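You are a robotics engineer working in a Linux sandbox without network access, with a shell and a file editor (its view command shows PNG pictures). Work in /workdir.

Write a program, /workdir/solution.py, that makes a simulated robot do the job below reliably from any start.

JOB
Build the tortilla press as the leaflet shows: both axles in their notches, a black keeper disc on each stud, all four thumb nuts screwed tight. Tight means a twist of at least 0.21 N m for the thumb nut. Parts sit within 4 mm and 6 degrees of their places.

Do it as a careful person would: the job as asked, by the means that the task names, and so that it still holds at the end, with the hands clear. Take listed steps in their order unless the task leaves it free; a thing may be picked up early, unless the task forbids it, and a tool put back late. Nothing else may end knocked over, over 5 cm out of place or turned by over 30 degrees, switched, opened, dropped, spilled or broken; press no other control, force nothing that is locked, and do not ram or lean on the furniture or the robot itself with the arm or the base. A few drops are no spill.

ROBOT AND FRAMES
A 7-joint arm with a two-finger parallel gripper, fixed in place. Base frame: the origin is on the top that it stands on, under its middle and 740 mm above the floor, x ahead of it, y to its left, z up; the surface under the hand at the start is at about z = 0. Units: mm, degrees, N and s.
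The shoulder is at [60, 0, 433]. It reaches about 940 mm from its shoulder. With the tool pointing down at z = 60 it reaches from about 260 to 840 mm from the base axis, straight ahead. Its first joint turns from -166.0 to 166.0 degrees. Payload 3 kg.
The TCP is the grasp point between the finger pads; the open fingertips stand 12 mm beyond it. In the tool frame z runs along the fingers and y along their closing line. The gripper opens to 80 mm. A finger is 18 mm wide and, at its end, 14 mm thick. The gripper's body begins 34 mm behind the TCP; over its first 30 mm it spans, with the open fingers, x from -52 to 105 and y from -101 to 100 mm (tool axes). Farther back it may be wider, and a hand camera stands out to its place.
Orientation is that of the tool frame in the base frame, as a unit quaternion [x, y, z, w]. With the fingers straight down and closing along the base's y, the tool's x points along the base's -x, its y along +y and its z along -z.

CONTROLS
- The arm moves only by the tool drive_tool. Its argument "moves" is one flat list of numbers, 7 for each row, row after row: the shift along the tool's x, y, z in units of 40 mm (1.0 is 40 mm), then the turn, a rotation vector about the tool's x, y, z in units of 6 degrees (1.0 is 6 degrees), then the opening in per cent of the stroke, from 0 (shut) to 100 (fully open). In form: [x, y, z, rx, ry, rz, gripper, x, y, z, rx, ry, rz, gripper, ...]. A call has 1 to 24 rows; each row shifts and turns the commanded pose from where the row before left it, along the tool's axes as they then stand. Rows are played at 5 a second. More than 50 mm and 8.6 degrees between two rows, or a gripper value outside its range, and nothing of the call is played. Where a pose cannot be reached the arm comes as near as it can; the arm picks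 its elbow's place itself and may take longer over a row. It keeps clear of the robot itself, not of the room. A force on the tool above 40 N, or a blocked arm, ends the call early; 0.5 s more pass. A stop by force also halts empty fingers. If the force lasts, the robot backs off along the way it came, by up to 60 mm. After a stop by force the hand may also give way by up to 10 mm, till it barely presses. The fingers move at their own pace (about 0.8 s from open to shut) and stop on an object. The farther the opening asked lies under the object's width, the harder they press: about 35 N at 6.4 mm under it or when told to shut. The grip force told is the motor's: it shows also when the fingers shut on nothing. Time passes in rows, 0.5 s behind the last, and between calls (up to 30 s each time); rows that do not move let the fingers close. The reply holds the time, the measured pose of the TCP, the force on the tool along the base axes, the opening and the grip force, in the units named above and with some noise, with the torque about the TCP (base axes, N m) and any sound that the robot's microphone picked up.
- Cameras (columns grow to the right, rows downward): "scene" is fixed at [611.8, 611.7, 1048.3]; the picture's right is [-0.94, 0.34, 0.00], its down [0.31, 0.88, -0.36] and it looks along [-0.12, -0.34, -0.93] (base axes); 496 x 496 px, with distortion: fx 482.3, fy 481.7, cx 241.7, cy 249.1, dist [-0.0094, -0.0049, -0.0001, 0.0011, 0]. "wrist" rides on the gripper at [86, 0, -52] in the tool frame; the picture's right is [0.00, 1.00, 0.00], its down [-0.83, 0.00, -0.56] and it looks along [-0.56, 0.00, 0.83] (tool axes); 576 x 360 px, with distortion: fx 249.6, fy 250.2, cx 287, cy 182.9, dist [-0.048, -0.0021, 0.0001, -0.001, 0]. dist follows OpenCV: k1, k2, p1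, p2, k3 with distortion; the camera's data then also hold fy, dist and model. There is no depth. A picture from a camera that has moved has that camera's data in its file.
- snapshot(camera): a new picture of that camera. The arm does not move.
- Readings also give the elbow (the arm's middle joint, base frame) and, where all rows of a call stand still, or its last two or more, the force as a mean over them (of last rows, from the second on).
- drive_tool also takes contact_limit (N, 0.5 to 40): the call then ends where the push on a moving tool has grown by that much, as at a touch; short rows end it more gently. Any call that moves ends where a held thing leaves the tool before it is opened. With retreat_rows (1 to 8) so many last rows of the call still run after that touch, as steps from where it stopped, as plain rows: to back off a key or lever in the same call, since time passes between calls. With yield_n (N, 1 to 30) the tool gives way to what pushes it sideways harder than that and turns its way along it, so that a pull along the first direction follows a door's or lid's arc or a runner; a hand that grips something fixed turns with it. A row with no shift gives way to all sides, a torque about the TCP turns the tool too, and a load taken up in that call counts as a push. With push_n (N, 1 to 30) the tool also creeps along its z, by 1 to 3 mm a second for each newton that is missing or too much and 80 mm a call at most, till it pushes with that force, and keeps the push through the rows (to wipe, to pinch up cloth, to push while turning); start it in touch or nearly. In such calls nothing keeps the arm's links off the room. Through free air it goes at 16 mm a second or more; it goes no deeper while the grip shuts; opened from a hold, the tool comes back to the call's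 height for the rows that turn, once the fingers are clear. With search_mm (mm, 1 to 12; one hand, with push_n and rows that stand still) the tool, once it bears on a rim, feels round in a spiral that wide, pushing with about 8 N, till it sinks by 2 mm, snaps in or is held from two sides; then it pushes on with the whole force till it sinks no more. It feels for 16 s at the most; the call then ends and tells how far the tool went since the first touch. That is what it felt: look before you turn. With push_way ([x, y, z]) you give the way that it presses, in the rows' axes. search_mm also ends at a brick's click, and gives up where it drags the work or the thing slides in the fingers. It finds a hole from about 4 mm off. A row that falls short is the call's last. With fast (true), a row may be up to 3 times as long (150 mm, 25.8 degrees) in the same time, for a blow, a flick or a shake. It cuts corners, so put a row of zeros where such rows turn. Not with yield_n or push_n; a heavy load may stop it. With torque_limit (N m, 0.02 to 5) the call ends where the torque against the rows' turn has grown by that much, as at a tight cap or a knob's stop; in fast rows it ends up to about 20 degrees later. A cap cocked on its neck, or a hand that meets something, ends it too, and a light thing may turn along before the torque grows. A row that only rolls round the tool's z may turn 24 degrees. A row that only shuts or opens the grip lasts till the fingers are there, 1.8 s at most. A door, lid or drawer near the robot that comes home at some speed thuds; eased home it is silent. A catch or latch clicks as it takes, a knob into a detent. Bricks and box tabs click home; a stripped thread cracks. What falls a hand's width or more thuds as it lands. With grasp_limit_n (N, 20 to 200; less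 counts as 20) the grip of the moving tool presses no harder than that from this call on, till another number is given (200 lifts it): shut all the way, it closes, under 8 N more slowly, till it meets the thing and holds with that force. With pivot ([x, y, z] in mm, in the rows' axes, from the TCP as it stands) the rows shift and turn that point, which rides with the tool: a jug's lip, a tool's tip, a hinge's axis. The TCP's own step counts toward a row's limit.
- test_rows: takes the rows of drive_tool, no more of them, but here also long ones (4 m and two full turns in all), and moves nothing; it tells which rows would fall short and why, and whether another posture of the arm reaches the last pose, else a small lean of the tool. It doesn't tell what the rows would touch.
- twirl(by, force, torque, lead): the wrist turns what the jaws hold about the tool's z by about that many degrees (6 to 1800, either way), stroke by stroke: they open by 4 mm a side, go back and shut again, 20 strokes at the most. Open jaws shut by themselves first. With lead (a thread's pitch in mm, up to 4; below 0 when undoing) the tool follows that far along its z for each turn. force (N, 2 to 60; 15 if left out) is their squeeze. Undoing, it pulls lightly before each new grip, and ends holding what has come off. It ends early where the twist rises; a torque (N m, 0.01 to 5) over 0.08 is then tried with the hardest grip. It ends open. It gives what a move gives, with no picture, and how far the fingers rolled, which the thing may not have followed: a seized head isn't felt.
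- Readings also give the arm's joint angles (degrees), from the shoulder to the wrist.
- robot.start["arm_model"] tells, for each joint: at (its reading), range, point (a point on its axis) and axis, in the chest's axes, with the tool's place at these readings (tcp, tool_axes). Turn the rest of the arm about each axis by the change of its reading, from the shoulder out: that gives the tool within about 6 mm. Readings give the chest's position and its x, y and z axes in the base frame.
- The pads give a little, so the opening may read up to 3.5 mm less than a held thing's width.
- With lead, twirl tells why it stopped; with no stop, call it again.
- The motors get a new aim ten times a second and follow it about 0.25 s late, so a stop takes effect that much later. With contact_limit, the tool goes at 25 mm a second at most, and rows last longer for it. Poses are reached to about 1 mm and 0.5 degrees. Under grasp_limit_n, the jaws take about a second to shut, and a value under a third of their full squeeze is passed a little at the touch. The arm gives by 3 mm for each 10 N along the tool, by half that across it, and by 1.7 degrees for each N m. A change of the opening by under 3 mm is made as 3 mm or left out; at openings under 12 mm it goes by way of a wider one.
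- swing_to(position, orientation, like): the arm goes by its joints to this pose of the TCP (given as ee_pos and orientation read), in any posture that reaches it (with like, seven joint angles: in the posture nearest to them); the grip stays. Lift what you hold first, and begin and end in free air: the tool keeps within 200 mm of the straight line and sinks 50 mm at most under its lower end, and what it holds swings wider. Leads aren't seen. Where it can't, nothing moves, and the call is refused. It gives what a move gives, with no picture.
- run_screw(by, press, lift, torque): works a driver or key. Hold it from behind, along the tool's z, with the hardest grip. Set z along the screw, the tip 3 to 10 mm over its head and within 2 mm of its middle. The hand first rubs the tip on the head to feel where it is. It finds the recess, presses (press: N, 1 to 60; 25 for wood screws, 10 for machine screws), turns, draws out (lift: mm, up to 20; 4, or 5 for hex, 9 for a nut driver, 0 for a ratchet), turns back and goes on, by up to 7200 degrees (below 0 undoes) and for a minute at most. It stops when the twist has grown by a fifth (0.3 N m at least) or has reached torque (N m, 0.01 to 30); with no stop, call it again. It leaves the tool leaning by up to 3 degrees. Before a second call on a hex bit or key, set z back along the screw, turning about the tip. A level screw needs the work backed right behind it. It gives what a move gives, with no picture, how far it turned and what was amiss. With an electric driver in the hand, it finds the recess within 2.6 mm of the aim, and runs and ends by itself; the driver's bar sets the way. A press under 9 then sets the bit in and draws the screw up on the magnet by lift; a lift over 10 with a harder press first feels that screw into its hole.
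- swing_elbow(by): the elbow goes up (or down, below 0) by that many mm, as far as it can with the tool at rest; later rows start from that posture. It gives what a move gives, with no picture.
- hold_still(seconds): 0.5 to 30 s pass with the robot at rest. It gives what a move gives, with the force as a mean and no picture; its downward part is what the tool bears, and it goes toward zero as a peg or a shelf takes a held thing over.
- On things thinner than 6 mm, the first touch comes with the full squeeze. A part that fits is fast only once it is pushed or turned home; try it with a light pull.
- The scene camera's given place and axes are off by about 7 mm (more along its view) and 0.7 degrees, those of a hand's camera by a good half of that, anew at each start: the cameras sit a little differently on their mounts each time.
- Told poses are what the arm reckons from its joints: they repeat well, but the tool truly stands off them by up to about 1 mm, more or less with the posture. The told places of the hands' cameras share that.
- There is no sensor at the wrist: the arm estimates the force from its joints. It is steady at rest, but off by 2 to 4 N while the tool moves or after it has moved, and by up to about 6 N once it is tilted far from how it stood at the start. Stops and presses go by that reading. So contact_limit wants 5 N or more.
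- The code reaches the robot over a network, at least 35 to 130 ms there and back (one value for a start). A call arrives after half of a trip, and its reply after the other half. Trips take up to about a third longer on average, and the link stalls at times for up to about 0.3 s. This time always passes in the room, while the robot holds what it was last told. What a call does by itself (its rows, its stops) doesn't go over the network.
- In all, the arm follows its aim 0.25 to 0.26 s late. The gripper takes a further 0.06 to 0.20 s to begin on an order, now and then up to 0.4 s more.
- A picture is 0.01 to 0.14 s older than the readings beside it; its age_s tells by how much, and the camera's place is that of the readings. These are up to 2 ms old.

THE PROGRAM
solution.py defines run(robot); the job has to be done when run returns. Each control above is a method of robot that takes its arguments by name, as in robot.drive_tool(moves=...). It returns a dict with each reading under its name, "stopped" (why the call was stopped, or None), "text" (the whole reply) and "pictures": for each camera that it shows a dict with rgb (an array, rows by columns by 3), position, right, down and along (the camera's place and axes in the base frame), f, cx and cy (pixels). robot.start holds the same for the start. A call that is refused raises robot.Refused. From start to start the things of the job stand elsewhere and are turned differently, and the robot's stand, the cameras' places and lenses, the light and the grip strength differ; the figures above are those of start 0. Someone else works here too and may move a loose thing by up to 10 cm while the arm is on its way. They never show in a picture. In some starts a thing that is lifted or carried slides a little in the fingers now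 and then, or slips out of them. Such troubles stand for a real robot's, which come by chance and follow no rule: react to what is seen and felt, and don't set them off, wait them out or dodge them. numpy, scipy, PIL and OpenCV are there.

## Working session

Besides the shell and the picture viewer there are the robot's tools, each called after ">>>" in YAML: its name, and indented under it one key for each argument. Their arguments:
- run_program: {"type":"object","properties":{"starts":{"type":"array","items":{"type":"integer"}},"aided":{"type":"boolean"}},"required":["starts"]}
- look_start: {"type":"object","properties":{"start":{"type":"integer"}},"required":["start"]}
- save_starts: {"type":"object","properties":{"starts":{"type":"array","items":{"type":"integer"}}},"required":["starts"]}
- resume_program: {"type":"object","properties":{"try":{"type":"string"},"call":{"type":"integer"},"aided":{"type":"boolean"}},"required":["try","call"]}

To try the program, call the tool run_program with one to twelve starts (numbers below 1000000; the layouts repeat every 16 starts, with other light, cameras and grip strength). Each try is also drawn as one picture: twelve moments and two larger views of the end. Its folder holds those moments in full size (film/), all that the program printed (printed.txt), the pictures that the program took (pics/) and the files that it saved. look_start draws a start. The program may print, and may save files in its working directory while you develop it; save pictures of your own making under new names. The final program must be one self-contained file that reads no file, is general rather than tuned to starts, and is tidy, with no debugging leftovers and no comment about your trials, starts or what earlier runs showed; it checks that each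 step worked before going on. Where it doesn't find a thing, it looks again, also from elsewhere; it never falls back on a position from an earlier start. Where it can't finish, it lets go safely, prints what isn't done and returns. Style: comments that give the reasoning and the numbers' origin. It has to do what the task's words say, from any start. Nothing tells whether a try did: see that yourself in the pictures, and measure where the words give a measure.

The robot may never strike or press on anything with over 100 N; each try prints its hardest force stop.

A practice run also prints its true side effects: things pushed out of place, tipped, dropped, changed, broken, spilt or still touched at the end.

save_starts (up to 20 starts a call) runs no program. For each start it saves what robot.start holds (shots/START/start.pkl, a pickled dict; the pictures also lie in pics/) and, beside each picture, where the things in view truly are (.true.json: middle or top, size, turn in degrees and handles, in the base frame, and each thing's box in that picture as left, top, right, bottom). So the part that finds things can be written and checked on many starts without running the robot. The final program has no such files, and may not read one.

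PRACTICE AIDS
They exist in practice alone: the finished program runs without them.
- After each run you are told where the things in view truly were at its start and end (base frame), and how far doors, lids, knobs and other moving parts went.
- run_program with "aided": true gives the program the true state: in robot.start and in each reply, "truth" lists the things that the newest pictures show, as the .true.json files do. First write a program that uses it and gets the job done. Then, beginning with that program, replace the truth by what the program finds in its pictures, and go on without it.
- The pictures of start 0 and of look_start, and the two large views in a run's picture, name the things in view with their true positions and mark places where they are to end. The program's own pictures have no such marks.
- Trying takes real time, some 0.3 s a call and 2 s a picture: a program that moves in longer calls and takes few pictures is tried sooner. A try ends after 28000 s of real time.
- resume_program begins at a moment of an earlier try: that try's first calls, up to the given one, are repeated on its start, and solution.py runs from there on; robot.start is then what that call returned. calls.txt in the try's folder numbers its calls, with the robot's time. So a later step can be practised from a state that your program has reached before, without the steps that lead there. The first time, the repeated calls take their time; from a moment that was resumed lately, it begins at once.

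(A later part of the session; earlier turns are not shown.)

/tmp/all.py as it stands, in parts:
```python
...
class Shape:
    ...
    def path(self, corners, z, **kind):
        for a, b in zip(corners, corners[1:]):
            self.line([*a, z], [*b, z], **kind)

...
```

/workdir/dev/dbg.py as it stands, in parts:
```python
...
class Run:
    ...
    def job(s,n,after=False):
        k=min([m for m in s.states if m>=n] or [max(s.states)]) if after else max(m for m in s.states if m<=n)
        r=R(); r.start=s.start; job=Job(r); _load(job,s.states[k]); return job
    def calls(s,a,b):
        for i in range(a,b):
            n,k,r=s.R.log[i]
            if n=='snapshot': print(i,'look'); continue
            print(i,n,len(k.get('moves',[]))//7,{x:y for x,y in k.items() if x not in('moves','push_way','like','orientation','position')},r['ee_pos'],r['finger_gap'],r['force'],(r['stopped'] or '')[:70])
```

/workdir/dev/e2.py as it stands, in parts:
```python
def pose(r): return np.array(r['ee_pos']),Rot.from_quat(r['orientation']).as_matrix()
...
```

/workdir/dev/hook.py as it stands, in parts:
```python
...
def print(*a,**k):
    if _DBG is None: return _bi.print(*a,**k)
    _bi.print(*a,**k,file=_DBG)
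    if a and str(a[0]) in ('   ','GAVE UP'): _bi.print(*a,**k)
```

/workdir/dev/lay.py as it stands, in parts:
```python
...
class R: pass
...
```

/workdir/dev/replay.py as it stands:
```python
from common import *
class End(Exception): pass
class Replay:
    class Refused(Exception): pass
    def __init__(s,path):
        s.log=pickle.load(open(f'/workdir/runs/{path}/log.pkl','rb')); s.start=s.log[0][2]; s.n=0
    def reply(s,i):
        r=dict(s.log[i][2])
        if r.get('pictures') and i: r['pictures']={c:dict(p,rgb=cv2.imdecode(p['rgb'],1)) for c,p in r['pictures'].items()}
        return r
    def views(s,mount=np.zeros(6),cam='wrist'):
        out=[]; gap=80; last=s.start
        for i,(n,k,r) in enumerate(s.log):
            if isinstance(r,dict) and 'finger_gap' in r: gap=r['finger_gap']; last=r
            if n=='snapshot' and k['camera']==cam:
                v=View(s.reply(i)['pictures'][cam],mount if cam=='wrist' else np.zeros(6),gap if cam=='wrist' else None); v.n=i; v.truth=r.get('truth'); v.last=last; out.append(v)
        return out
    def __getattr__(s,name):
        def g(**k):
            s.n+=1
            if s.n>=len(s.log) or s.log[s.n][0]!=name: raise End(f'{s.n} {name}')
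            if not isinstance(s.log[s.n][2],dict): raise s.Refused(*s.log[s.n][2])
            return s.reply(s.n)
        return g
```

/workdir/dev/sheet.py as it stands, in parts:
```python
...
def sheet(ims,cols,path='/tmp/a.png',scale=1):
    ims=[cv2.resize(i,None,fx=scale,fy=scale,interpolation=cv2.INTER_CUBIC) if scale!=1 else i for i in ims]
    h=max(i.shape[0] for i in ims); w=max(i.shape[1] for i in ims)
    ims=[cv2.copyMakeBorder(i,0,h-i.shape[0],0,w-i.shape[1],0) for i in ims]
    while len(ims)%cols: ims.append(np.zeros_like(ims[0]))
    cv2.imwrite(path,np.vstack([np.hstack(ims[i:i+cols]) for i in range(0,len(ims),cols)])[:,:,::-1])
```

```bash
cd /workdir/dev; sed -n 251,480p p5_pick.py; cat hook.py e4.py build.py dbg.py sheet.py
```

```text
        for _ in range(4):   # until a last look shows that the part has not slid on the way
            over, before = raised(self.aim(pose), place.entry + 3), apply(arm.grip, points)
            touched = arm.line(over, 4, 1, contact_limit=8) or arm.settle(over, before)
            if touched:
                arm.line(raised(arm.pose, 8), 4)
            self.measure_grip(arm.look())
            if not touched and abs(apply(arm.grip, points) - before).max() < .7:
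                break
        return pose

    def rock(self, place, pose, direction, width):
        """Rock a part that sticks under a light push, about the place where its side force would vanish."""
        arm = self.arm
        axis = self.base.pose @ pose @ pose_of(np.mean(KEY_POINTS[place.kind], 0))
        here = flat(*np.array(arm.reply["force"]) * [.2, .2, 0]) @ arm.pose   # the arm gives 0.15 mm/N sideways
        yaw = 2 if place.kind == "post" else .7
        way = [axis @ flat(*width * np.sin(6 * np.pi * t) * heading(direction + 90 * t), yaw * np.sin(2 * np.pi * t))
               @ inv(axis) @ here for t in np.arange(1, 25) / 24]
        arm.play(way, push_n=4, push_way=(-arm.pose[2, :3]).tolist())

    def insert(self, place):
        """Set the held part into its place and let go. Returns how far above its seat it stands."""
        arm = self.arm
        for _ in range(3):
            pose = self.line_up(place)
            _mark(self)  #D
            goal = self.aim(pose)
            height = self.lower(goal, place.entry)
            if height > place.entry - 1.5:   # on the stud's tip or a notch's edge
                arm.play([arm.pose], push_n=4, search_mm=3, push_way=(-arm.pose[2, :3]).tolist())
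                print('  felt', arm.reply['stopped'][:60], untwist(inv(goal) @ arm.pose).round(1).tolist())  #D
            for k, width in enumerate((1.5, 2, 2.5, None) if arm.held.shape.drum else (2.5, 2.5, 2.5, None)):
                height = arm.pose[2, 3] - goal[2, 3]
                if height < place.seated:
                    place.thing = self.let_go()
                    place.thing.pose = self.base.pose @ (place.poses[0] if place.thing.shape.drum else pose)
                    return height
                if width is None or height > place.entry - 1.5:
                    break
                self.rock(place, pose, 70 * k - 45, width)
                print('  rocked', untwist(inv(goal) @ arm.pose).round(1).tolist(), arm.reply['force'])  #D
            arm.line(raised(arm.pose, place.entry + 15 - height), 4)
        raise Trouble(f"the {place.kind} would not go into its place")

    def inspect(self, place, rise=0.):
        """Look at a built part, from other sides too if need be. Returns it as seen, or None.

        A round part is bound to its stud, which makes its height tell from one picture.
        """
        arm, best = self.arm, None
        spread = np.array([.5, .5, 5, 2, 2, 1] if place.thing.shape.drum else [3.] * 6)
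        arm.line(arm.within_reach(raised(arm.pose, 45)), 20, 1)
        for roll in (None, 0, 120):
            view = arm.look() if roll is None else self.view_from(place.thing.position, 220, roll)
            self.measure_base(view, place.thing)
            for dz in {0., rise, place.entry / 3, place.entry * 2 / 3}:
                seen = Thing(place.kind, raised(place.thing.pose, dz))
                fit(seen, [view], spread, self.things(place.thing), (6, 4, 3, 2, 1.5, 1.5))
                if seen.score > (best.score if best else .45) and norm((seen.position - place.thing.position)[:2]) < 6:
                    best = seen
            print('  placed', best and untwist(inv(place.thing.pose) @ best.pose).round(1).tolist(), best and '%.2f' % best.score)  #D
            if best and (place.holds(best) or best.score > .7):
                break
        return best

    # ---- the nuts

    def over_nut(self, place, rise):
        """Bring the open fingers round a nut that stands this far above its seat."""
        arm = self.arm
        arm.opening = WIDTH["nut"] + 10
        roll = min((0, 40, -40, 80), key=lambda roll: round(self.goal_cost(
            tool_at(*polar(place.thing.position), place.thing.position[2] + 16, roll, np.zeros(3)), 40, 20) / 20, 0))

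        def tool():   # the fingertips stay 4 mm above the disc
            return tool_at(*polar(place.thing.position), place.thing.position[2] + rise + 4 + FINGERTIP, roll, np.zeros(3))

        for attempt in range(2):
            arm.travel(raised(tool(), 45), self.things())
            arm.play([arm.pose])
            if self.measure_base(arm.look(), place.thing if rise else None) or attempt:
                break
            self.refind_base()
        arm.line(raised(tool(), 16), 8, 1)
        arm.settle(raised(tool(), 16))
        if arm.line(tool(), 2, 1, contact_limit=8):
            arm.line(raised(tool(), 30), 8)
            raise Trouble("the fingers did not get round the nut")
        arm.settle(tool())

    def run_down(self, place, rise):
        """Twirl a nut down its thread till the twist rises. Returns whether it did."""
        arm = self.arm
        self.over_nut(place, rise)
        for _ in range(4):   # a call makes about three turns, and the nut needs six or seven
            stopped = arm.note(self.robot.twirl(by=1800, lead=PITCH, torque=SNUG))
            arm.opening = arm.gap
            height = arm.pose[2, 3] - FINGERTIP - 4 - place.thing.position[2]
            print('  twirled h %.1f' % height, stopped, arm.reply.get('fingers rolled'), arm.reply.get('strokes'))  #D
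            if stopped or height < -1.5:
                break
        arm.line(raised(arm.pose, 30), 8)
        return bool(stopped) and "twist" in stopped

    def tighten(self, place):
        """The arm tells torques only to 0.2 N m, so the pads serve as a slipping clutch instead."""
        arm = self.arm
        self.over_nut(place, 0)
        arm.fingers(0, grasp_limit_n=CLUTCH)
        if abs(arm.gap - WIDTH["nut"]) < 4:
            start = arm.pose
            stopped = arm.play([start @ flat(yaw=3 * k) for k in range(1, 16)], torque_limit=.6)
            print('  tighten', arm.gap, arm.reply['gripper_force'], arm.reply['ft_torque'][2], 'turned %.0f' % untwist(inv(start) @ arm.pose)[5], stopped)  #D
            place.done = True
        arm.fingers(WIDTH["nut"] + 10, grasp_limit_n=200)
        arm.line(raised(arm.pose, 30), 8)

    # ---- the order of things

    def make_room(self, thing):
        """Set aside a loose part that keeps the fingers off this one. Returns whether there was one."""
        for other in sorted(self.loose, key=lambda other: other.distance(thing.position[None])[0]):
            if other is not thing and other.distance(thing.position[None])[0] < 120:
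                self.loose.remove(other)
                helps = self.plan(thing, self.free_spots(thing))
                self.loose.append(other)
                plan = helps and self.plan(other, self.free_spots(other))
                if plan:
                    self.take(plan)
                    self.set_aside()
                    return True
        return False

    def fetch(self, place):
        """Take a part for this place into the fingers, by way of a better spot if it lies badly."""
        for _ in range(4):
            things = [thing for thing in self.loose if thing.kind == place.kind]
            if not things:
                raise Moved(f"there is no {place.kind} in sight", self.base.position)
            plan = self.plan_for(things, place)
            if plan and plan.grasp.slant > 12 and self.draw_near(plan):
                continue
            cost = plan.cost if plan else np.inf
            detour = cost > AWKWARD and self.plan(things[0], self.free_spots(things[0]), limit=cost - 15)
            if detour:
                self.take(detour)
                self.set_aside()
            elif plan:
                return self.take(plan)
            elif not self.make_room(things[0]):
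                self.loose.remove(things[0])   # it may have been seen wrongly
                raise Moved(f"there is no room for the fingers at the {place.kind}", things[0].position)
        raise Trouble(f"the {place.kind} could not be brought within good reach")

    def clear_round_press(self):
        """Discs and nuts that the built press would hem in are moved to a free spot beforehand."""
        later = copy.copy(self)
        later.loose, later.places = [thing for thing in self.loose if thing.shape.drum], places()
        for place in later.places[:5]:
            place.thing = Thing(place.kind, self.base.pose @ place.poses[0])
        for thing in later.loose:
            spots = self.free_spots(thing)
            plan = later.plan(thing, spots)
            cost = plan.cost if plan else np.inf
            plan = cost > AWKWARD and thing in self.loose and self.plan(thing, spots, limit=cost - 12)
            if plan:
                print('  early', thing.kind, thing.position.round().tolist(), '%.0f' % cost)  #D
                self.take(plan)
                self.set_aside()

    def put(self, place):
        self.fetch(place)
        place.rise = self.insert(place)

    def check(self, place):
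        """See that a part sits in its place, with a nut run down first; if not, it is a loose part again."""
        snug = place.kind != "nut" or self.run_down(place, place.rise)
        seen = self.inspect(place, place.rise)
        if seen and place.holds(seen) and snug:
            place.done = place.kind != "nut"
            place.sits = True
        elif seen and place.kind == "nut":
            place.rise = max(0., seen.position[2] - place.thing.position[2])
            raise Trouble("the nut is not down on its disc yet")
        else:
            where, place.thing = place.thing.position, None
            self.loose += [seen] if seen else []
            raise Moved(f"the {place.kind} does not sit in its place", where)

    def persist(self, action, finished, tries=10):
        """Repeat an action till it has worked, looking for parts that were moved or dropped in between."""
        lost = None
        for _ in range(tries):
            _mark(self)  #D
            if finished():
                return
            try:
                if self.arm.held:
                    self.set_aside()
                if lost is not None:
                    self.arm.fingers(60)
                    self.search(lost[None] * [1, 1, 0])
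                    lost = None
                action()
            except Trouble as trouble:
                print("   ", trouble)
                lost = trouble.where if isinstance(trouble, Moved) else lost

    def build(self):
        cleared = []
        if not self.built():  #D
         self.persist(lambda: cleared.append(self.clear_round_press()), lambda: cleared, 4)
        for place in self.places:
            print(place.name)
            self.persist(lambda: self.check(place) if place.thing else self.put(place), lambda: place.sits, 14)
            if not place.sits:
                raise Trouble(f"the {place.name} could not be put in place")
        for place in self.places:
            self.persist(lambda: self.tighten(place), lambda: place.done, 4)

    def withdraw(self):
        """Put down whatever is held and take the hand clear."""
        arm = self.arm
        if arm.held:
            self.persist(lambda: None, lambda: not arm.held, 4)
        arm.line(arm.within_reach(raised(arm.pose, 40)), 8, contact_limit=15)
        arm.travel(arm.within_reach(raised(arm.pose, max(0, 280 - arm.pose[2, 3]))), self.things())
import pickle as _pk, time as _tm
class _Rec:
    def __init__(s,robot): s._r=robot; s.start=dict(robot.start,**_MODEL); _fill(s,robot); s.Refused=robot.Refused; s.log=[('start',{},robot.start)]; s.n=_N0; s.states={}
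    def __getattr__(s,name):
        f=getattr(s._r,name)
        def g(**k):
            try: r=f(**k)
            except s.Refused as e:
                s.log.append((name,k,e.args)); raise
            s.n+=1; q=dict(r)
            if q.get('pictures'): q['pictures']={c:dict(p,rgb=cv2.imencode('.png',p['rgb'])[1]) for c,p in q['pictures'].items()}
            s.log.append((name,k,q))
            if r.get('stopped') and not s.__dict__.get('quiet'): print(f'   [{s.n}] {name} stopped:',r['stopped'][:90])
            return r
        return g
    def save(s): _pk.dump(s.log,open('log.pkl','wb')); _pk.dump((s.states,s.start['arm_model'],s.start['chest position']),open('states.pkl','wb'))
np.set_printoptions(suppress=True,precision=1,linewidth=160)
def _dump(job):
    f=lambda t: None if t is None else (t.kind,t.pose.tolist(),t.score)
    a=job.arm
    return dict(base=f(job.base),leaflet=f(job.leaflet),trays=[f(t) for t in job.trays],loose=[f(t) for t in job.loose],built=[f(p.thing) for p in job.places],
        mount=a.mount.tolist(),bias=np.median(a.biases,0).tolist(),opening=a.opening,held=f(a.held),grip=None if a.grip is None else a.grip.tolist(),squared=None if a.squared is None else a.squared.tolist(),drops=a.drops,flags=[(float(p.rise),bool(p.sits),bool(p.done)) for p in job.places])
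def _load(job,d):
    f=lambda t: None if t is None else Thing(t[0],np.array(t[1]),t[2])
    job.base,job.leaflet,job.trays,job.loose=f(d['base']),f(d['leaflet']),[f(t) for t in d['trays']],[f(t) for t in d['loose']]
    for p,t in zip(job.places,d['built']): p.thing=f(t)
    a=job.arm; a.biases=[np.array(d.get('bias',[-.7,0,0]))]*9; a.note(a.reply); a.mount=np.array(d['mount']); a.opening=d['opening']; a.held=f(d['held']); a.grip=None if d['grip'] is None else np.array(d['grip'])
    a.squared=np.array(d['squared']) if d.get('squared') else a.grip; a.drops=d.get('drops',0)
    for p,f in zip(job.places,d.get('flags',[])): p.rise,p.sits,p.done=f
def _mark(job):
    r=job.robot; r.states[r.n]=_dump(job); print(f'[{r.n}]',end=' ')

def _fill(s,robot):
    if _STATE:
        if 'ee_pos' not in s.start: s.start.update(robot.hold_still(seconds=.5))
        if not s.start.get('pictures',{}).get('wrist'): s.start['pictures']=robot.snapshot(camera='wrist')['pictures']
import builtins as _bi
_DBG=open('debug.txt','w',buffering=1) if '_STATE' in globals() else None
def print(*a,**k):
    if _DBG is None: return _bi.print(*a,**k)
    _bi.print(*a,**k,file=_DBG)
    if a and str(a[0]) in ('   ','GAVE UP'): _bi.print(*a,**k)
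def run(robot):
    rec=_Rec(robot); rec.quiet=True
    try:
        job=Job(rec)
        if _STATE: _load(job,_STATE)
        else: job.survey()
        try: job.build()
        except Trouble as e: print('GAVE UP',e)
        job.withdraw()
        if not all(p.done for p in job.places): print('GAVE UP',[p.name for p in job.places if not p.done])
    except Trouble as e: print('GAVE UP',e)
    finally: rec.save()
import sys,glob,pickle
src=''.join(open(f).read() for f in sorted(glob.glob('/workdir/dev/p[0-9]_*.py')))
st,n0,model=None,0,{}
if len(sys.argv)>2:
    states,am,cp=pickle.load(open(f'/workdir/runs/{sys.argv[2]}/states.pkl','rb')); n0=int(sys.argv[3]); st=states[n0]; model={'arm_model':am,'chest position':cp}
src+=f'\n_STATE={st!r}\n_N0={n0}\n_MODEL={model!r}\n'.replace('np.float64','float')+open('/workdir/dev/hook.py').read()+open('/workdir/dev/'+sys.argv[1]).read()
open('/workdir/solution.py','w').write(src)
from lay import *
from replay import Replay
from lay import _load
class Run:
    def __init__(s,name):
        s.name=name; s.R=Replay(name); s.states,am,cp=pickle.load(open(f'/workdir/runs/{name}/states.pkl','rb'))
        s.mount=np.array(s.states[max(s.states)]['mount']); s.V={v.n:v for v in s.R.views(s.mount)}
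        s.start=dict(s.R.start,arm_model=am); s.start['chest position']=cp
    def job(s,n,after=False):
        k=min([m for m in s.states if m>=n] or [max(s.states)]) if after else max(m for m in s.states if m<=n)
        r=R(); r.start=s.start; job=Job(r); _load(job,s.states[k]); return job
    def calls(s,a,b):
        for i in range(a,b):
            n,k,r=s.R.log[i]
            if n=='snapshot': print(i,'look'); continue
            print(i,n,len(k.get('moves',[]))//7,{x:y for x,y in k.items() if x not in('moves','push_way','like','orientation','position')},r['ee_pos'],r['finger_gap'],r['force'],(r['stopped'] or '')[:70])
import cv2,numpy as np
def sheet(ims,cols,path='/tmp/a.png',scale=1):
    ims=[cv2.resize(i,None,fx=scale,fy=scale,interpolation=cv2.INTER_CUBIC) if scale!=1 else i for i in ims]
    h=max(i.shape[0] for i in ims); w=max(i.shape[1] for i in ims)
    ims=[cv2.copyMakeBorder(i,0,h-i.shape[0],0,w-i.shape[1],0) for i in ims]
    while len(ims)%cols: ims.append(np.zeros_like(ims[0]))
    cv2.imwrite(path,np.vstack([np.hstack(ims[i:i+cols]) for i in range(0,len(ims),cols)])[:,:,::-1])
```

```bash
cd /workdir/runs/020_start30; ls; cat debug.txt | cut -c1-170 | head -90; cat printed.txt | tail -30 | cut -c1-200
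```

```text
calls.txt
debug.txt
film
film.png
log.pkl
pics
printed.txt
solution.py
states.pkl
  untangled [-8.0, 13.0, -1.0, 109.0, 1.0, 58.0, 99.0]
  untangled [-28.0, 14.0, 1.0, 108.0, 17.0, 62.0, -108.0]
  untangled [8.0, -44.0, 0.0, 165.0, -0.0, 58.0, 0.0]
  searched [344.0, 40.0, -0.0] {}
[37] [37] hinge yoke
[37]   plan yoke cost 7.3 open 63 [0.0, 58.0, 22.0, 0.0, 0.0, 0.0] [0.0, 0.0, 0.0]
  take [717.5, -500.1, 3.6] 47.4 score 0.85 last 0.90 tilt 0.1
  gap 52.8 38.6 [-0.9, -0.4, -0.3, 0.1, -0.4, -0.1]
  grip [0.7, 0.1, -0.4, -0.4, 0.3, -0.7] 0.78 1 52.8
  grip [0.2, -0.0, -0.1, 0.0, -0.3, 0.2] 0.86 1 52.8
  base [-0.2, 0.1, 0.2, -0.0, -0.0, 0.0] 0.87 0.87
  grip [-0.0, 0.0, 0.0, 0.0, 0.0, 0.0] 0.87 1 52.8
[57]   stop stopped in row 18: the force on the tool changed by as much as was asked; the commanded pose now lie 52.8
  lowered [0.0, 0.2, -23.5, 0.2, -0.2, 0.0] h 23.5 [-0.4, -2.4, -0.2]
  rocked [0.2, 0.1, -13.8, -0.1, -0.4, 0.0] [-0.8, 0.8, 0.4]
  rocked [0.1, 0.3, -1.8, 0.1, -0.2, 0.2] [-1.8, -3.9, 0.5]
  rocked [0.1, 0.4, -0.5, 0.1, -0.3, 0.2] [-2.0, -1.9, 2.2]
[63]   base [-0.1, 0.1, -0.1, -0.0, -0.0, -0.0] 0.91 0.91
  placed [0.0, 0.4, -0.6, 0.0, 0.7, -0.7] 0.89
[65] top plate
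[65]   plan plate cost 18.4 open 48 [8.0, 0.0, 47.0, -16.0, 16.0, 89.0] [-25.0, 0.0, 0.0]
  take [826.4, -383.1, 4.0] 137.5 score 0.68 last 0.87 tilt 0.1
  stop stopped in row 7: the force on the tool changed by as much as was asked; the commanded pose now lies 47.8
  gap 29.2 38.8 [-0.6, -0.6, -1.6, 0.4, -0.4, 0.1]
  plan plate cost 6.1 open 40 [8.0, 0.0, 38.0, 0.0, 0.0, -90.0] [10.0, 0.0, 0.0]
    from near by, the plate calls for another grasp
[79]   plan plate cost 8.2 open 40 [8.0, 0.0, 40.0, -8.0, 8.0, 90.0] [-10.0, 0.0, 0.0]
  take [788.1, -367.7, 4.0] 130.8 score 0.59 last 0.79 tilt 0.1
  gap 28.1 38.9 [-0.4, -0.4, -0.2, 0.5, 0.1, -0.3]
  grip [-0.4, 0.0, 2.7, 0.9, -0.2, -0.0] 0.74 1 25.9
  grip [0.1, 0.0, -0.0, -0.0, -0.1, -0.0] 0.72 1 25.9
  base [0.1, -0.2, 0.2, 0.0, 0.0, 0.1] 0.65 0.66
  grip [0.0, -0.0, 0.1, -0.0, -0.4, -0.0] 0.72 1 25.9
[97]   stop stopped in row 24: the force on the tool changed by as much as was asked; the commanded pose now lie 25.9
  lowered [1.4, -0.1, 0.7, 0.3, -0.5, -0.0] h -0.4 [-0.7, 0.3, -2.3]
[100]   base [0.5, -0.2, -0.6, -0.0, -0.0, 0.1] 0.77 0.77
  placed [0.2, -1.2, -0.7, 0.6, -0.6, -0.2] 0.89
[102] lever post 1
[102]   plan post cost 3.8 open 42 [0.0, 2.0, 57.0, 0.0, 0.0, -90.0] [0.0, 0.0, 0.0]
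  take [306.6, -107.6, 3.9] 28.2 score 0.86 last 0.91 tilt 0.0
  gap 31.9 38.6 [0.8, 0.3, -0.6, -0.1, -0.1, 0.3]
  grip [-0.8, 0.0, 0.1, 0.0, 0.2, -0.1] 0.75 1 31.9
  grip [0.0, -0.0, -0.0, 0.1, 0.1, -0.0] 0.80 1 31.9
  base [-0.4, -1.4, -0.7, -0.0, -0.1, -0.2] 0.74 0.74
  grip [0.9, -0.0, -0.5, 0.1, -0.8, 0.1] 0.72 1 31.9
  grip [-0.7, 0.0, 0.4, -0.1, 0.7, -0.2] 0.74 1 31.9
  grip [-0.0, 0.0, 0.0, -0.0, -0.0, 0.0] 0.73 1 31.9
[126]   stop stopped in row 16: the force on the tool changed by as much as was asked; the commanded pose now lie 31.9
  lowered [-1.1, 0.1, -4.5, 0.1, 0.0, -0.1] h 4.5 [-2.1, 1.5, 3.0]
  rocked [-1.2, -0.1, -4.5, 0.3, -0.2, -0.1] [-1.3, -2.1, 3.5]
  rocked [-0.9, -0.2, -0.7, -0.1, -0.0, -0.3] [-0.2, 0.5, 1.8]
[132]   base [0.2, -0.1, 0.4, 0.0, -0.1, -0.1] 0.69 0.69
  placed [-0.5, 0.1, 0.6, 0.3, 0.1, -0.1] 0.81
[134] lever post 2
[134]   plan post cost 9.6 open 42 [0.0, 2.0, 57.0, -16.0, 16.0, 89.0] [0.0, -0.0, -0.0]
  untangled [-11.0, -2.0, -16.0, 128.0, -0.0, 53.0, 18.0]
  take [270.0, -35.0, 4.0] -134.5 score 0.88 last 0.89 tilt 0.0
  gap 31.9 39.0 [0.7, 0.0, -0.3, 0.6, 0.1, 0.2]
  stop stopped in row 6: the held thing left the tool; the commanded pose is now the measured one 0.0
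    the post slipped out of the fingers
[145]   searched [271.0, -37.0, 0.0] {'post': 1}
  searched [226.0, -187.0, -1.0] {'post': 1}
  searched [426.0, 13.0, -1.0] {'post': 1}
  searched [426.0, -187.0, -1.0] {}
  plan post cost 13.0 open 56 [0.0, 0.0, 57.0, 0.0, 0.0, 180.0] [0.0, 0.0, 0.0]
    the post is not where it was
[157]   searched [579.0, -99.0, 0.0] {'post': 1}
  searched [626.0, -187.0, -1.0] {'post': 1}
  searched [626.0, 13.0, -1.0] {'post': 1}
  searched [426.0, -187.0, -1.0] {'post': 1}
  searched [426.0, 13.0, -1.0] {'post': 1}
  searched [826.0, -187.0, -1.0] {'post': 1}
  searched [826.0, 13.0, -1.0] {'post': 1}
  searched [626.0, -387.0, -1.0] {'post': 1}
  searched [626.0, 213.0, -1.0] {'post': 1}
  searched [426.0, -387.0, -1.0] {'post': 1}
  searched [426.0, 213.0, -1.0] {'post': 1}
  searched [226.0, -187.0, -1.0] {'post': 1}
  searched [826.0, -387.0, -1.0] {'post': 1}
  searched [826.0, 213.0, -1.0] {'post': 1}
  searched [226.0, 213.0, -1.0] {'post': 1}
  searched [626.0, -587.0, -1.0] {'post': 1}
  searched [626.0, 413.0, -1.0] {'post': 1}
  searched [426.0, 413.0, -1.0] {'post': 1}
  searched [26.0, -187.0, -1.0] {'post': 1}
  untangled [-98.0, -41.0, -2.0, 164.0, -2.0, 57.0, 1.0]
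  searched [826.0, 413.0, -1.0] {'post': 1}
  untangled [28.0, 57.0, 1.0, 38.0, -2.0, 85.0, 1.0]
  searched [226.0, -587.0, -1.0] {'post': 1}
  searched [26.0, -387.0, -1.0] {'post': 1}
    there is no clear way for the arm
    there is no clear way for the arm
Traceback (most recent call last):
  File "solution.py", line 1706, in run
    job.withdraw()
    ~~~~~~~~~~~~^^
  File "solution.py", line 1651, in withdraw
    arm.travel(arm.within_reach(raised(arm.pose, max(0, 280 - arm.pose[2, 3]))), self.things())
    ~~~~~~~~~~^^^^^^^^^^^^^^^^^^^^^^^^^^^^^^^^^^^^^^^^^^^^^^^^^^^^^^^^^^^^^^^^^^^^^^^^^^^^^^^^^
  File "solution.py", line 881, in travel
    self.untangle(things)
    ~~~~~~~~~~~~~^^^^^^^^
  File "solution.py", line 874, in untangle
    self.note(self.robot.swing_to(position=top[:3, 3].tolist(), like=joints.tolist(),
              ~~~~~~~~~~~~~~~~~~~^^^^^^^^^^^^^^^^^^^^^^^^^^^^^^^^^^^^^^^^^^^^^^^^^^^^
  File "solution.py", line 1662, in g
    try: r=f(**k)
           ~^^^^^
Refused: it found no way there; nothing moved
```

View /workdir/runs/020_start30/film.png

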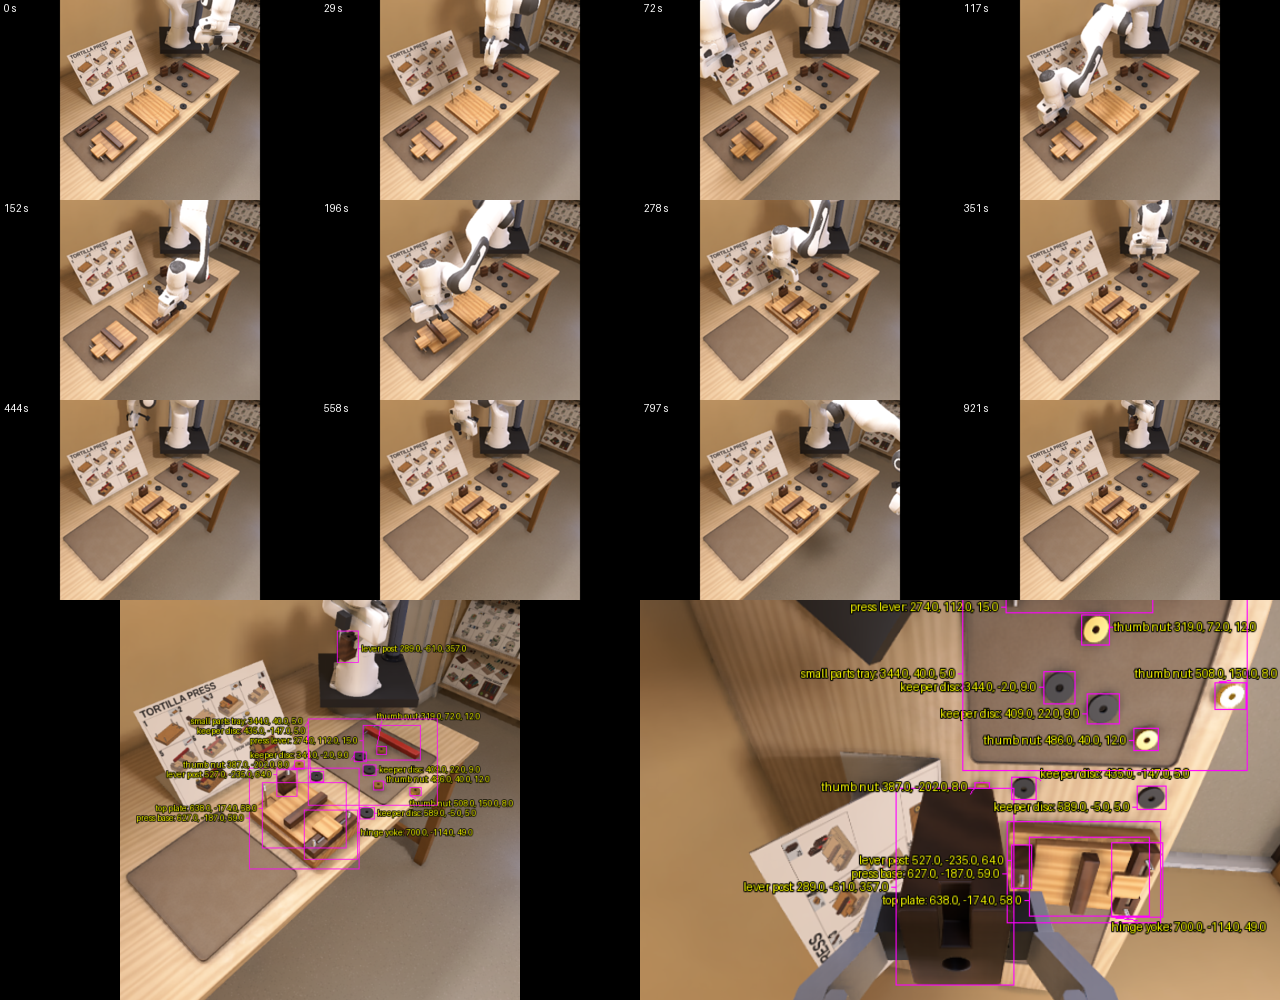

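```bash
cd /workdir/runs/020_start30; cat debug.txt | cut -c1-170 | tail -n +91 | grep -v searched | head -70; cd /workdir/dev; python -c "
from dbg import *
U=Run('020_start30'); U.calls(134,160)"
```

```text
  untangled [-93.0, -32.0, -2.0, 158.0, -2.0, 54.0, 1.0]
  stop stopped in row 7: the force on the tool passed its limit at 40 N (the readings are from after the st 60.3
    the arm did not get there (stopped in row 7: the force on the tool passed its limit at 40 N (the readings are from after the stop); the commanded pose is now the meas
  untangled [2.0, -36.0, 0.0, 161.0, 0.0, 55.0, -0.0]
    there is no room for the fingers at the post
  plan post cost 24.2 open 61 [0.0, 0.0, 57.0, 0.0, 0.0, 180.0] [5.0, 0.0, -10.0]
    the post is not where it was
[280]   plan post cost 4.4 open 42 [0.0, 2.0, 57.0, 0.0, 0.0, -90.0] [0.0, 0.0, 0.0]
    the post is not where it was
[283]   untangled [12.0, -47.0, -0.0, 172.0, -20.0, 41.0, -32.0]
  untangled [-98.0, -41.0, -2.0, 164.0, -2.0, 57.0, 1.0]
  plan post cost 9.6 open 42 [0.0, 2.0, 57.0, -16.0, 16.0, 89.0] [0.0, -0.0, -0.0]
  untangled [-1.0, -27.0, -1.0, 154.0, -1.0, 53.0, -105.0]
  take [270.5, -38.8, 3.9] -136.8 score 0.92 last 0.91 tilt 0.0
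  gap 31.9 39.0 [-0.8, 0.4, -0.3, -0.1, -0.4, 0.3]
  grip [-0.6, 0.0, 0.3, -0.0, -0.0, -0.3] 0.83 1 31.9
  stop stopped in row 4: the held thing left the tool; the commanded pose is now the measured one 0.0
    the post slipped out of the fingers
  plan post cost 8.8 open 46 [0.0, 2.0, 57.0, 0.0, 0.0, 90.0] [10.0, 0.0, 0.0]
  take [291.1, -57.7, 4.0] -137.8 score 0.81 last 0.80 tilt 0.0
  gap 31.9 38.8 [0.4, 0.1, -0.7, 0.0, -0.0, 0.3]
  grip [-0.5, -0.0, -1.6, -0.7, -0.2, -0.2] 0.81 1 31.9
    there is no clear way for the arm
[370]   grip [-0.1, -0.0, 0.0, 0.0, 0.2, 0.1] 0.79 1 31.9
    there is no clear way for the arm
[371]   grip [0.1, 0.0, -0.0, 0.1, -0.2, 0.1] 0.84 1 31.9
    there is no clear way for the arm
[372]   grip [-0.2, -0.0, 0.0, -0.1, 0.4, -0.2] 0.76 1 31.9
    there is no clear way for the arm
[373]   grip [-0.2, -0.0, 0.1, -0.1, 0.2, -0.1] 0.80 1 31.9
    there is no clear way for the arm
[374]   grip [0.2, 0.0, -0.0, 0.1, -0.4, 0.2] 0.76 1 31.9
    there is no clear way for the arm
[375]   grip [-0.2, 0.0, 0.0, 0.1, 0.3, 0.0] 0.77 1 31.9
    there is no clear way for the arm
GAVE UP the lever post 2 could not be put in place
[376]   grip [-0.2, -0.0, 0.0, -0.1, 0.2, -0.2] 0.80 1 31.9
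    there is no clear way for the arm
[377]   grip [0.3, 0.0, -0.1, 0.0, -0.3, 0.2] 0.78 1 31.9
    there is no clear way for the arm
[378]   grip [-0.1, -0.0, 0.0, 0.0, 0.1, -0.0] 0.78 1 31.9
    there is no clear way for the arm
[379]   grip [-0.1, -0.0, -0.0, -0.0, 0.2, -0.1] 0.82 1 31.9
    there is no clear way for the arm
134 look
135 drive_tool 10 {} [524.8, -231.5, 380.3] 42.8 [-1.3, -0.2, -0.9] 
136 swing_to 0 {} [524.6, -233.0, 379.7] 42.8 [0.2, 0.5, 1.2] 
137 drive_tool 20 {} [288.4, -54.2, 132.9] 42.8 [1.3, 0.8, -0.9] 
138 look
139 drive_tool 8 {'contact_limit': 12} [278.1, -43.1, 85.9] 42.8 [-0.7, -0.2, 1.3] 
140 look
141 drive_tool 1 {'contact_limit': 12} [278.1, -43.0, 86.1] 42.8 [-0.3, 0.6, 1.0] 
142 drive_tool 1 {'contact_limit': 12} [278.1, -42.2, 86.0] 42.8 [-0.6, 1.9, 0.2] 
143 drive_tool 10 {'contact_limit': 8} [270.6, -35.3, 61.4] 42.8 [-1.5, -0.1, 0.0] 
144 drive_tool 2 {} [270.7, -35.5, 61.4] 31.9 [-0.7, -0.1, -0.7] 
145 drive_tool 6 {'contact_limit': 25} [270.4, -36.0, 86.3] 0.0 [-0.5, 0.9, -3.1] stopped in row 6: the held thing left the tool; the commanded pose is 
146 drive_tool 2 {} [270.4, -36.1, 86.2] 60.3 [-0.5, 0.9, -3.2] 
147 drive_tool 15 {} [366.1, -52.1, 200.4] 60.3 [-2.1, -0.5, -1.6] 
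148 look
149 drive_tool 11 {} [265.5, -231.5, 274.6] 60.3 [-0.9, 0.4, -0.4] 
150 look
151 drive_tool 14 {} [391.6, 11.5, 200.0] 60.3 [-0.2, 0.5, 1.0] 
152 look
153 drive_tool 9 {} [393.8, -170.3, 200.0] 60.3 [-0.8, 0.5, -3.0] 
154 look
155 drive_tool 24 {} [565.3, -79.7, 199.7] 56.3 [-1.1, -1.0, 0.5] 
156 drive_tool 3 {} [565.3, -80.2, 129.4] 56.3 [0.1, -1.2, 0.4] 
157 look
158 drive_tool 2 {} [565.2, -80.3, 129.4] 60.3 [0.0, -1.2, 0.4] 
159 drive_tool 24 {} [545.0, -91.5, 199.8] 60.3 [0.4, 1.8, -0.1] 
```

```bash
cd /workdir/dev; grep -n "40 N" ../runs/020_start30/calls.txt | cut -c1-200; python -c "
from dbg import *
from sheet import *
U=Run('020_start30')
for i,(n,k,r) in enumerate(U.R.log):
    if isinstance(r,dict) and r.get('stopped') and '40 N' in r['stopped']: print(i); U.calls(i-5,i+2); print(r['joint angles'],r['elbow'],r['orientation'])
j=U.job(145); print(j.leaflet.pose.round(2))
sheet([U.V[n].rgb for n in (148,150,154,157)],2)
"
```

```text
216
211 look
212 drive_tool 12 {} [29.4, -350.5, 199.8] 60.3 [-1.0, 0.1, 0.1] 
213 look
214 drive_tool 9 {} [29.2, -351.2, 380.5] 60.3 [-0.7, -0.7, -1.8] 
215 swing_to 0 {} [30.0, -351.2, 379.8] 60.3 [-0.9, 1.4, 0.9] 
216 drive_tool 24 {} [77.8, -452.5, 379.0] 60.3 [-2.3, -2.3, -0.3] stopped in row 7: the force on the tool passed its limit at 40 N (the 
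217 drive_tool 2 {} [77.7, -452.1, 379.1] 60.3 [-2.3, -2.2, -0.4] 
[-87.2, -12.4, -0.5, 140.7, -0.4, 51.8, 1.1] [60.0, -13.2, 758.9] [0.698, 0.716, 0.0, -0.002]
[[  -0.7   -0.7    0.   365.8]
 [   0.7   -0.7   -0.  -435.9]
 [   0.    -0.     1.     4.1]
 [   0.     0.     0.     1. ]]
```

View /tmp/a.png

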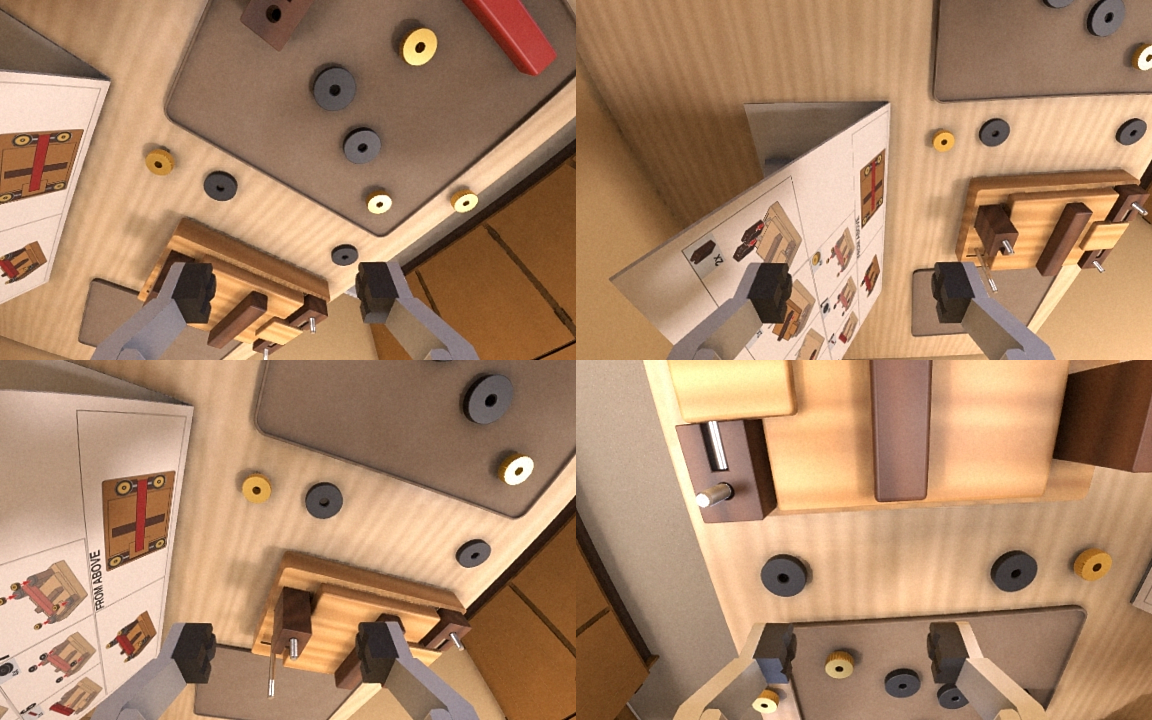

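```bash
cd /workdir/dev; cat replay.py lay.py; python - <<'E'
import glob,pickle,numpy as np,os
for d in sorted(glob.glob('/workdir/runs/0[12]*')):
    if not os.path.exists(d+'/log.pkl'): continue
    log=pickle.load(open(d+'/log.pkl','rb'))
    zg=None
    for i,(n,k,r) in enumerate(log):
        if not isinstance(r,dict) or 'ee_pos' not in r: continue
        if n=='drive_tool' and len(k['moves'])==14 and k['moves'][6]==0: zg=(r['ee_pos'],r['finger_gap'],r['t'])
        if r.get('stopped') and 'left the tool' in r['stopped']:
            print(os.path.basename(d),i,'gap',zg[1],'from',zg[0],'at',r['ee_pos'],'dt %.1f'%(r['t']-zg[2]),r['stopped'][:18],[x for x in r if 'sound' in x and r[x]] and r.get('sound'))
E
```

```text
from common import *
class End(Exception): pass
class Replay:
    class Refused(Exception): pass
        s.log=pickle.load(open(f'/workdir/runs/{path}/log.pkl','rb')); s.start=s.log[0][2]; s.n=0
    def reply(s,i):
        r=dict(s.log[i][2])
        if r.get('pictures') and i: r['pictures']={c:dict(p,rgb=cv2.imdecode(p['rgb'],1)) for c,p in r['pictures'].items()}
        return r
    def views(s,mount=np.zeros(6),cam='wrist'):
        out=[]; gap=80; last=s.start
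        for i,(n,k,r) in enumerate(s.log):
            if isinstance(r,dict) and 'finger_gap' in r: gap=r['finger_gap']; last=r
            if n=='snapshot' and k['camera']==cam:
                v=View(s.reply(i)['pictures'][cam],mount if cam=='wrist' else np.zeros(6),gap if cam=='wrist' else None); v.n=i; v.truth=r.get('truth'); v.last=last; out.append(v)
        return out
    def __getattr__(s,name):
        def g(**k):
            s.n+=1
            if s.n>=len(s.log) or s.log[s.n][0]!=name: raise End(f'{s.n} {name}')
            if not isinstance(s.log[s.n][2],dict): raise s.Refused(*s.log[s.n][2])
            return s.reply(s.n)
        return g
from common import *
exec(open('/workdir/dev/hook.py').read().split("def _dump")[1].join(['def _dump','']).split('def _mark')[0])
class R: pass
def layout(s):
    run={0:'007_start0',1:'017_start1',5:'017_start5',6:'017_start6'}.get(s,f'018_start{s}')
    st=pickle.load(open(f'/workdir/runs/{run}/states.pkl','rb'))[0]; st=st[min(st)]
    r=R(); r.start=pickle.load(open(f'/workdir/shots/{s}/start.pkl','rb')); job=Job(r); _load(job,st)
    if s==10: job.leaflet=Thing('leaflet',flat(539,78,5,-180))
    if s==15: job.leaflet=Thing('leaflet',flat(524,-21,4,-178.3))
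    job.trays=[t for t in job.trays if abs(t.position[2])<8 and norm(t.position-job.base.position)>200]
    return job
def draw(job,k=.42,extra=()):
    im=np.full((int(760*k),int(1200*k),3),255,np.uint8)
    T=inv(flat(*job.trays[0].position[:2],0,0)); a=polar(job.base.position)[1]
    rot=0 if a>0 else (45 if a>-40 else 90)
    f=lambda p:((apply(flat(yaw=rot),p)[...,:2]*[1,-1]+[130,640])*k).round().astype(np.int32)
    for t in job.things()+list(extra):
        c={'tray':(200,200,200),'stand':(150,150,255),'leaflet':(150,220,150),'base':(230,170,90),'plate':(230,140,0),'yoke':(120,60,20),'post':(120,60,20),'lever':(220,0,0),'disc':(0,0,0),'nut':(200,180,0)}[t.kind]
        for b in t.corners(): cv2.polylines(im,[cv2.convexHull(f(b))],True,c,1)
    for r in (230,782): cv2.circle(im,tuple(f(SHOULDER).tolist()),int(r*k),(255,0,255),1)
    return im
if __name__=='__main__':
    ims=[]
    for s in range(16):
        job=layout(s); im=draw(job); cv2.putText(im,str(s),(5,20),0,.7,(0,0,0),2); ims.append(im)
        tr=truth(s); err=[]
        for t in job.loose+[job.base]:
            o=min((o for o in tr if o.kind==t.kind),key=lambda o:norm(o.position-t.position))
            d=t.position-o.position; a=0 if t.shape.drum else wrap(yaw_of(t.pose)-yaw_of(o.pose))
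            if t.kind=='yoke': a=wrap(2*a)/2
            if norm(d[:2])>2.5 or abs(d[2])>2.5 or abs(a)>2.5: err.append((t.kind,d.round(1).tolist(),round(a),round(t.score,2)))
        print(s,len(job.loose),err)
    sheet(ims,3)
020_start16 223 gap 37.8 from [249.0, 318.2, 18.2] at [377.6, 321.3, 161.0] dt 4.3 stopped in row 9:  []
020_start28 81 gap 25.8 from [815.2, 364.0, 40.8] at [770.7, 365.1, 182.3] dt 4.0 stopped in row 7:  []
020_start28 192 gap 38.2 from [211.1, 372.8, 17.9] at [335.9, 417.2, 160.7] dt 4.8 stopped in row 10: []
020_start28 338 gap 28.6 from [129.5, 331.7, 22.0] at [129.5, 331.9, 147.9] dt 3.4 stopped in row 4:  []
020_start30 145 gap 31.9 from [270.7, -35.5, 61.4] at [270.4, -36.0, 86.3] dt 1.8 stopped in row 6:  []
020_start30 359 gap 31.9 from [272.4, -40.0, 60.9] at [301.4, -45.0, 194.3] dt 3.2 stopped in row 4:  []
```

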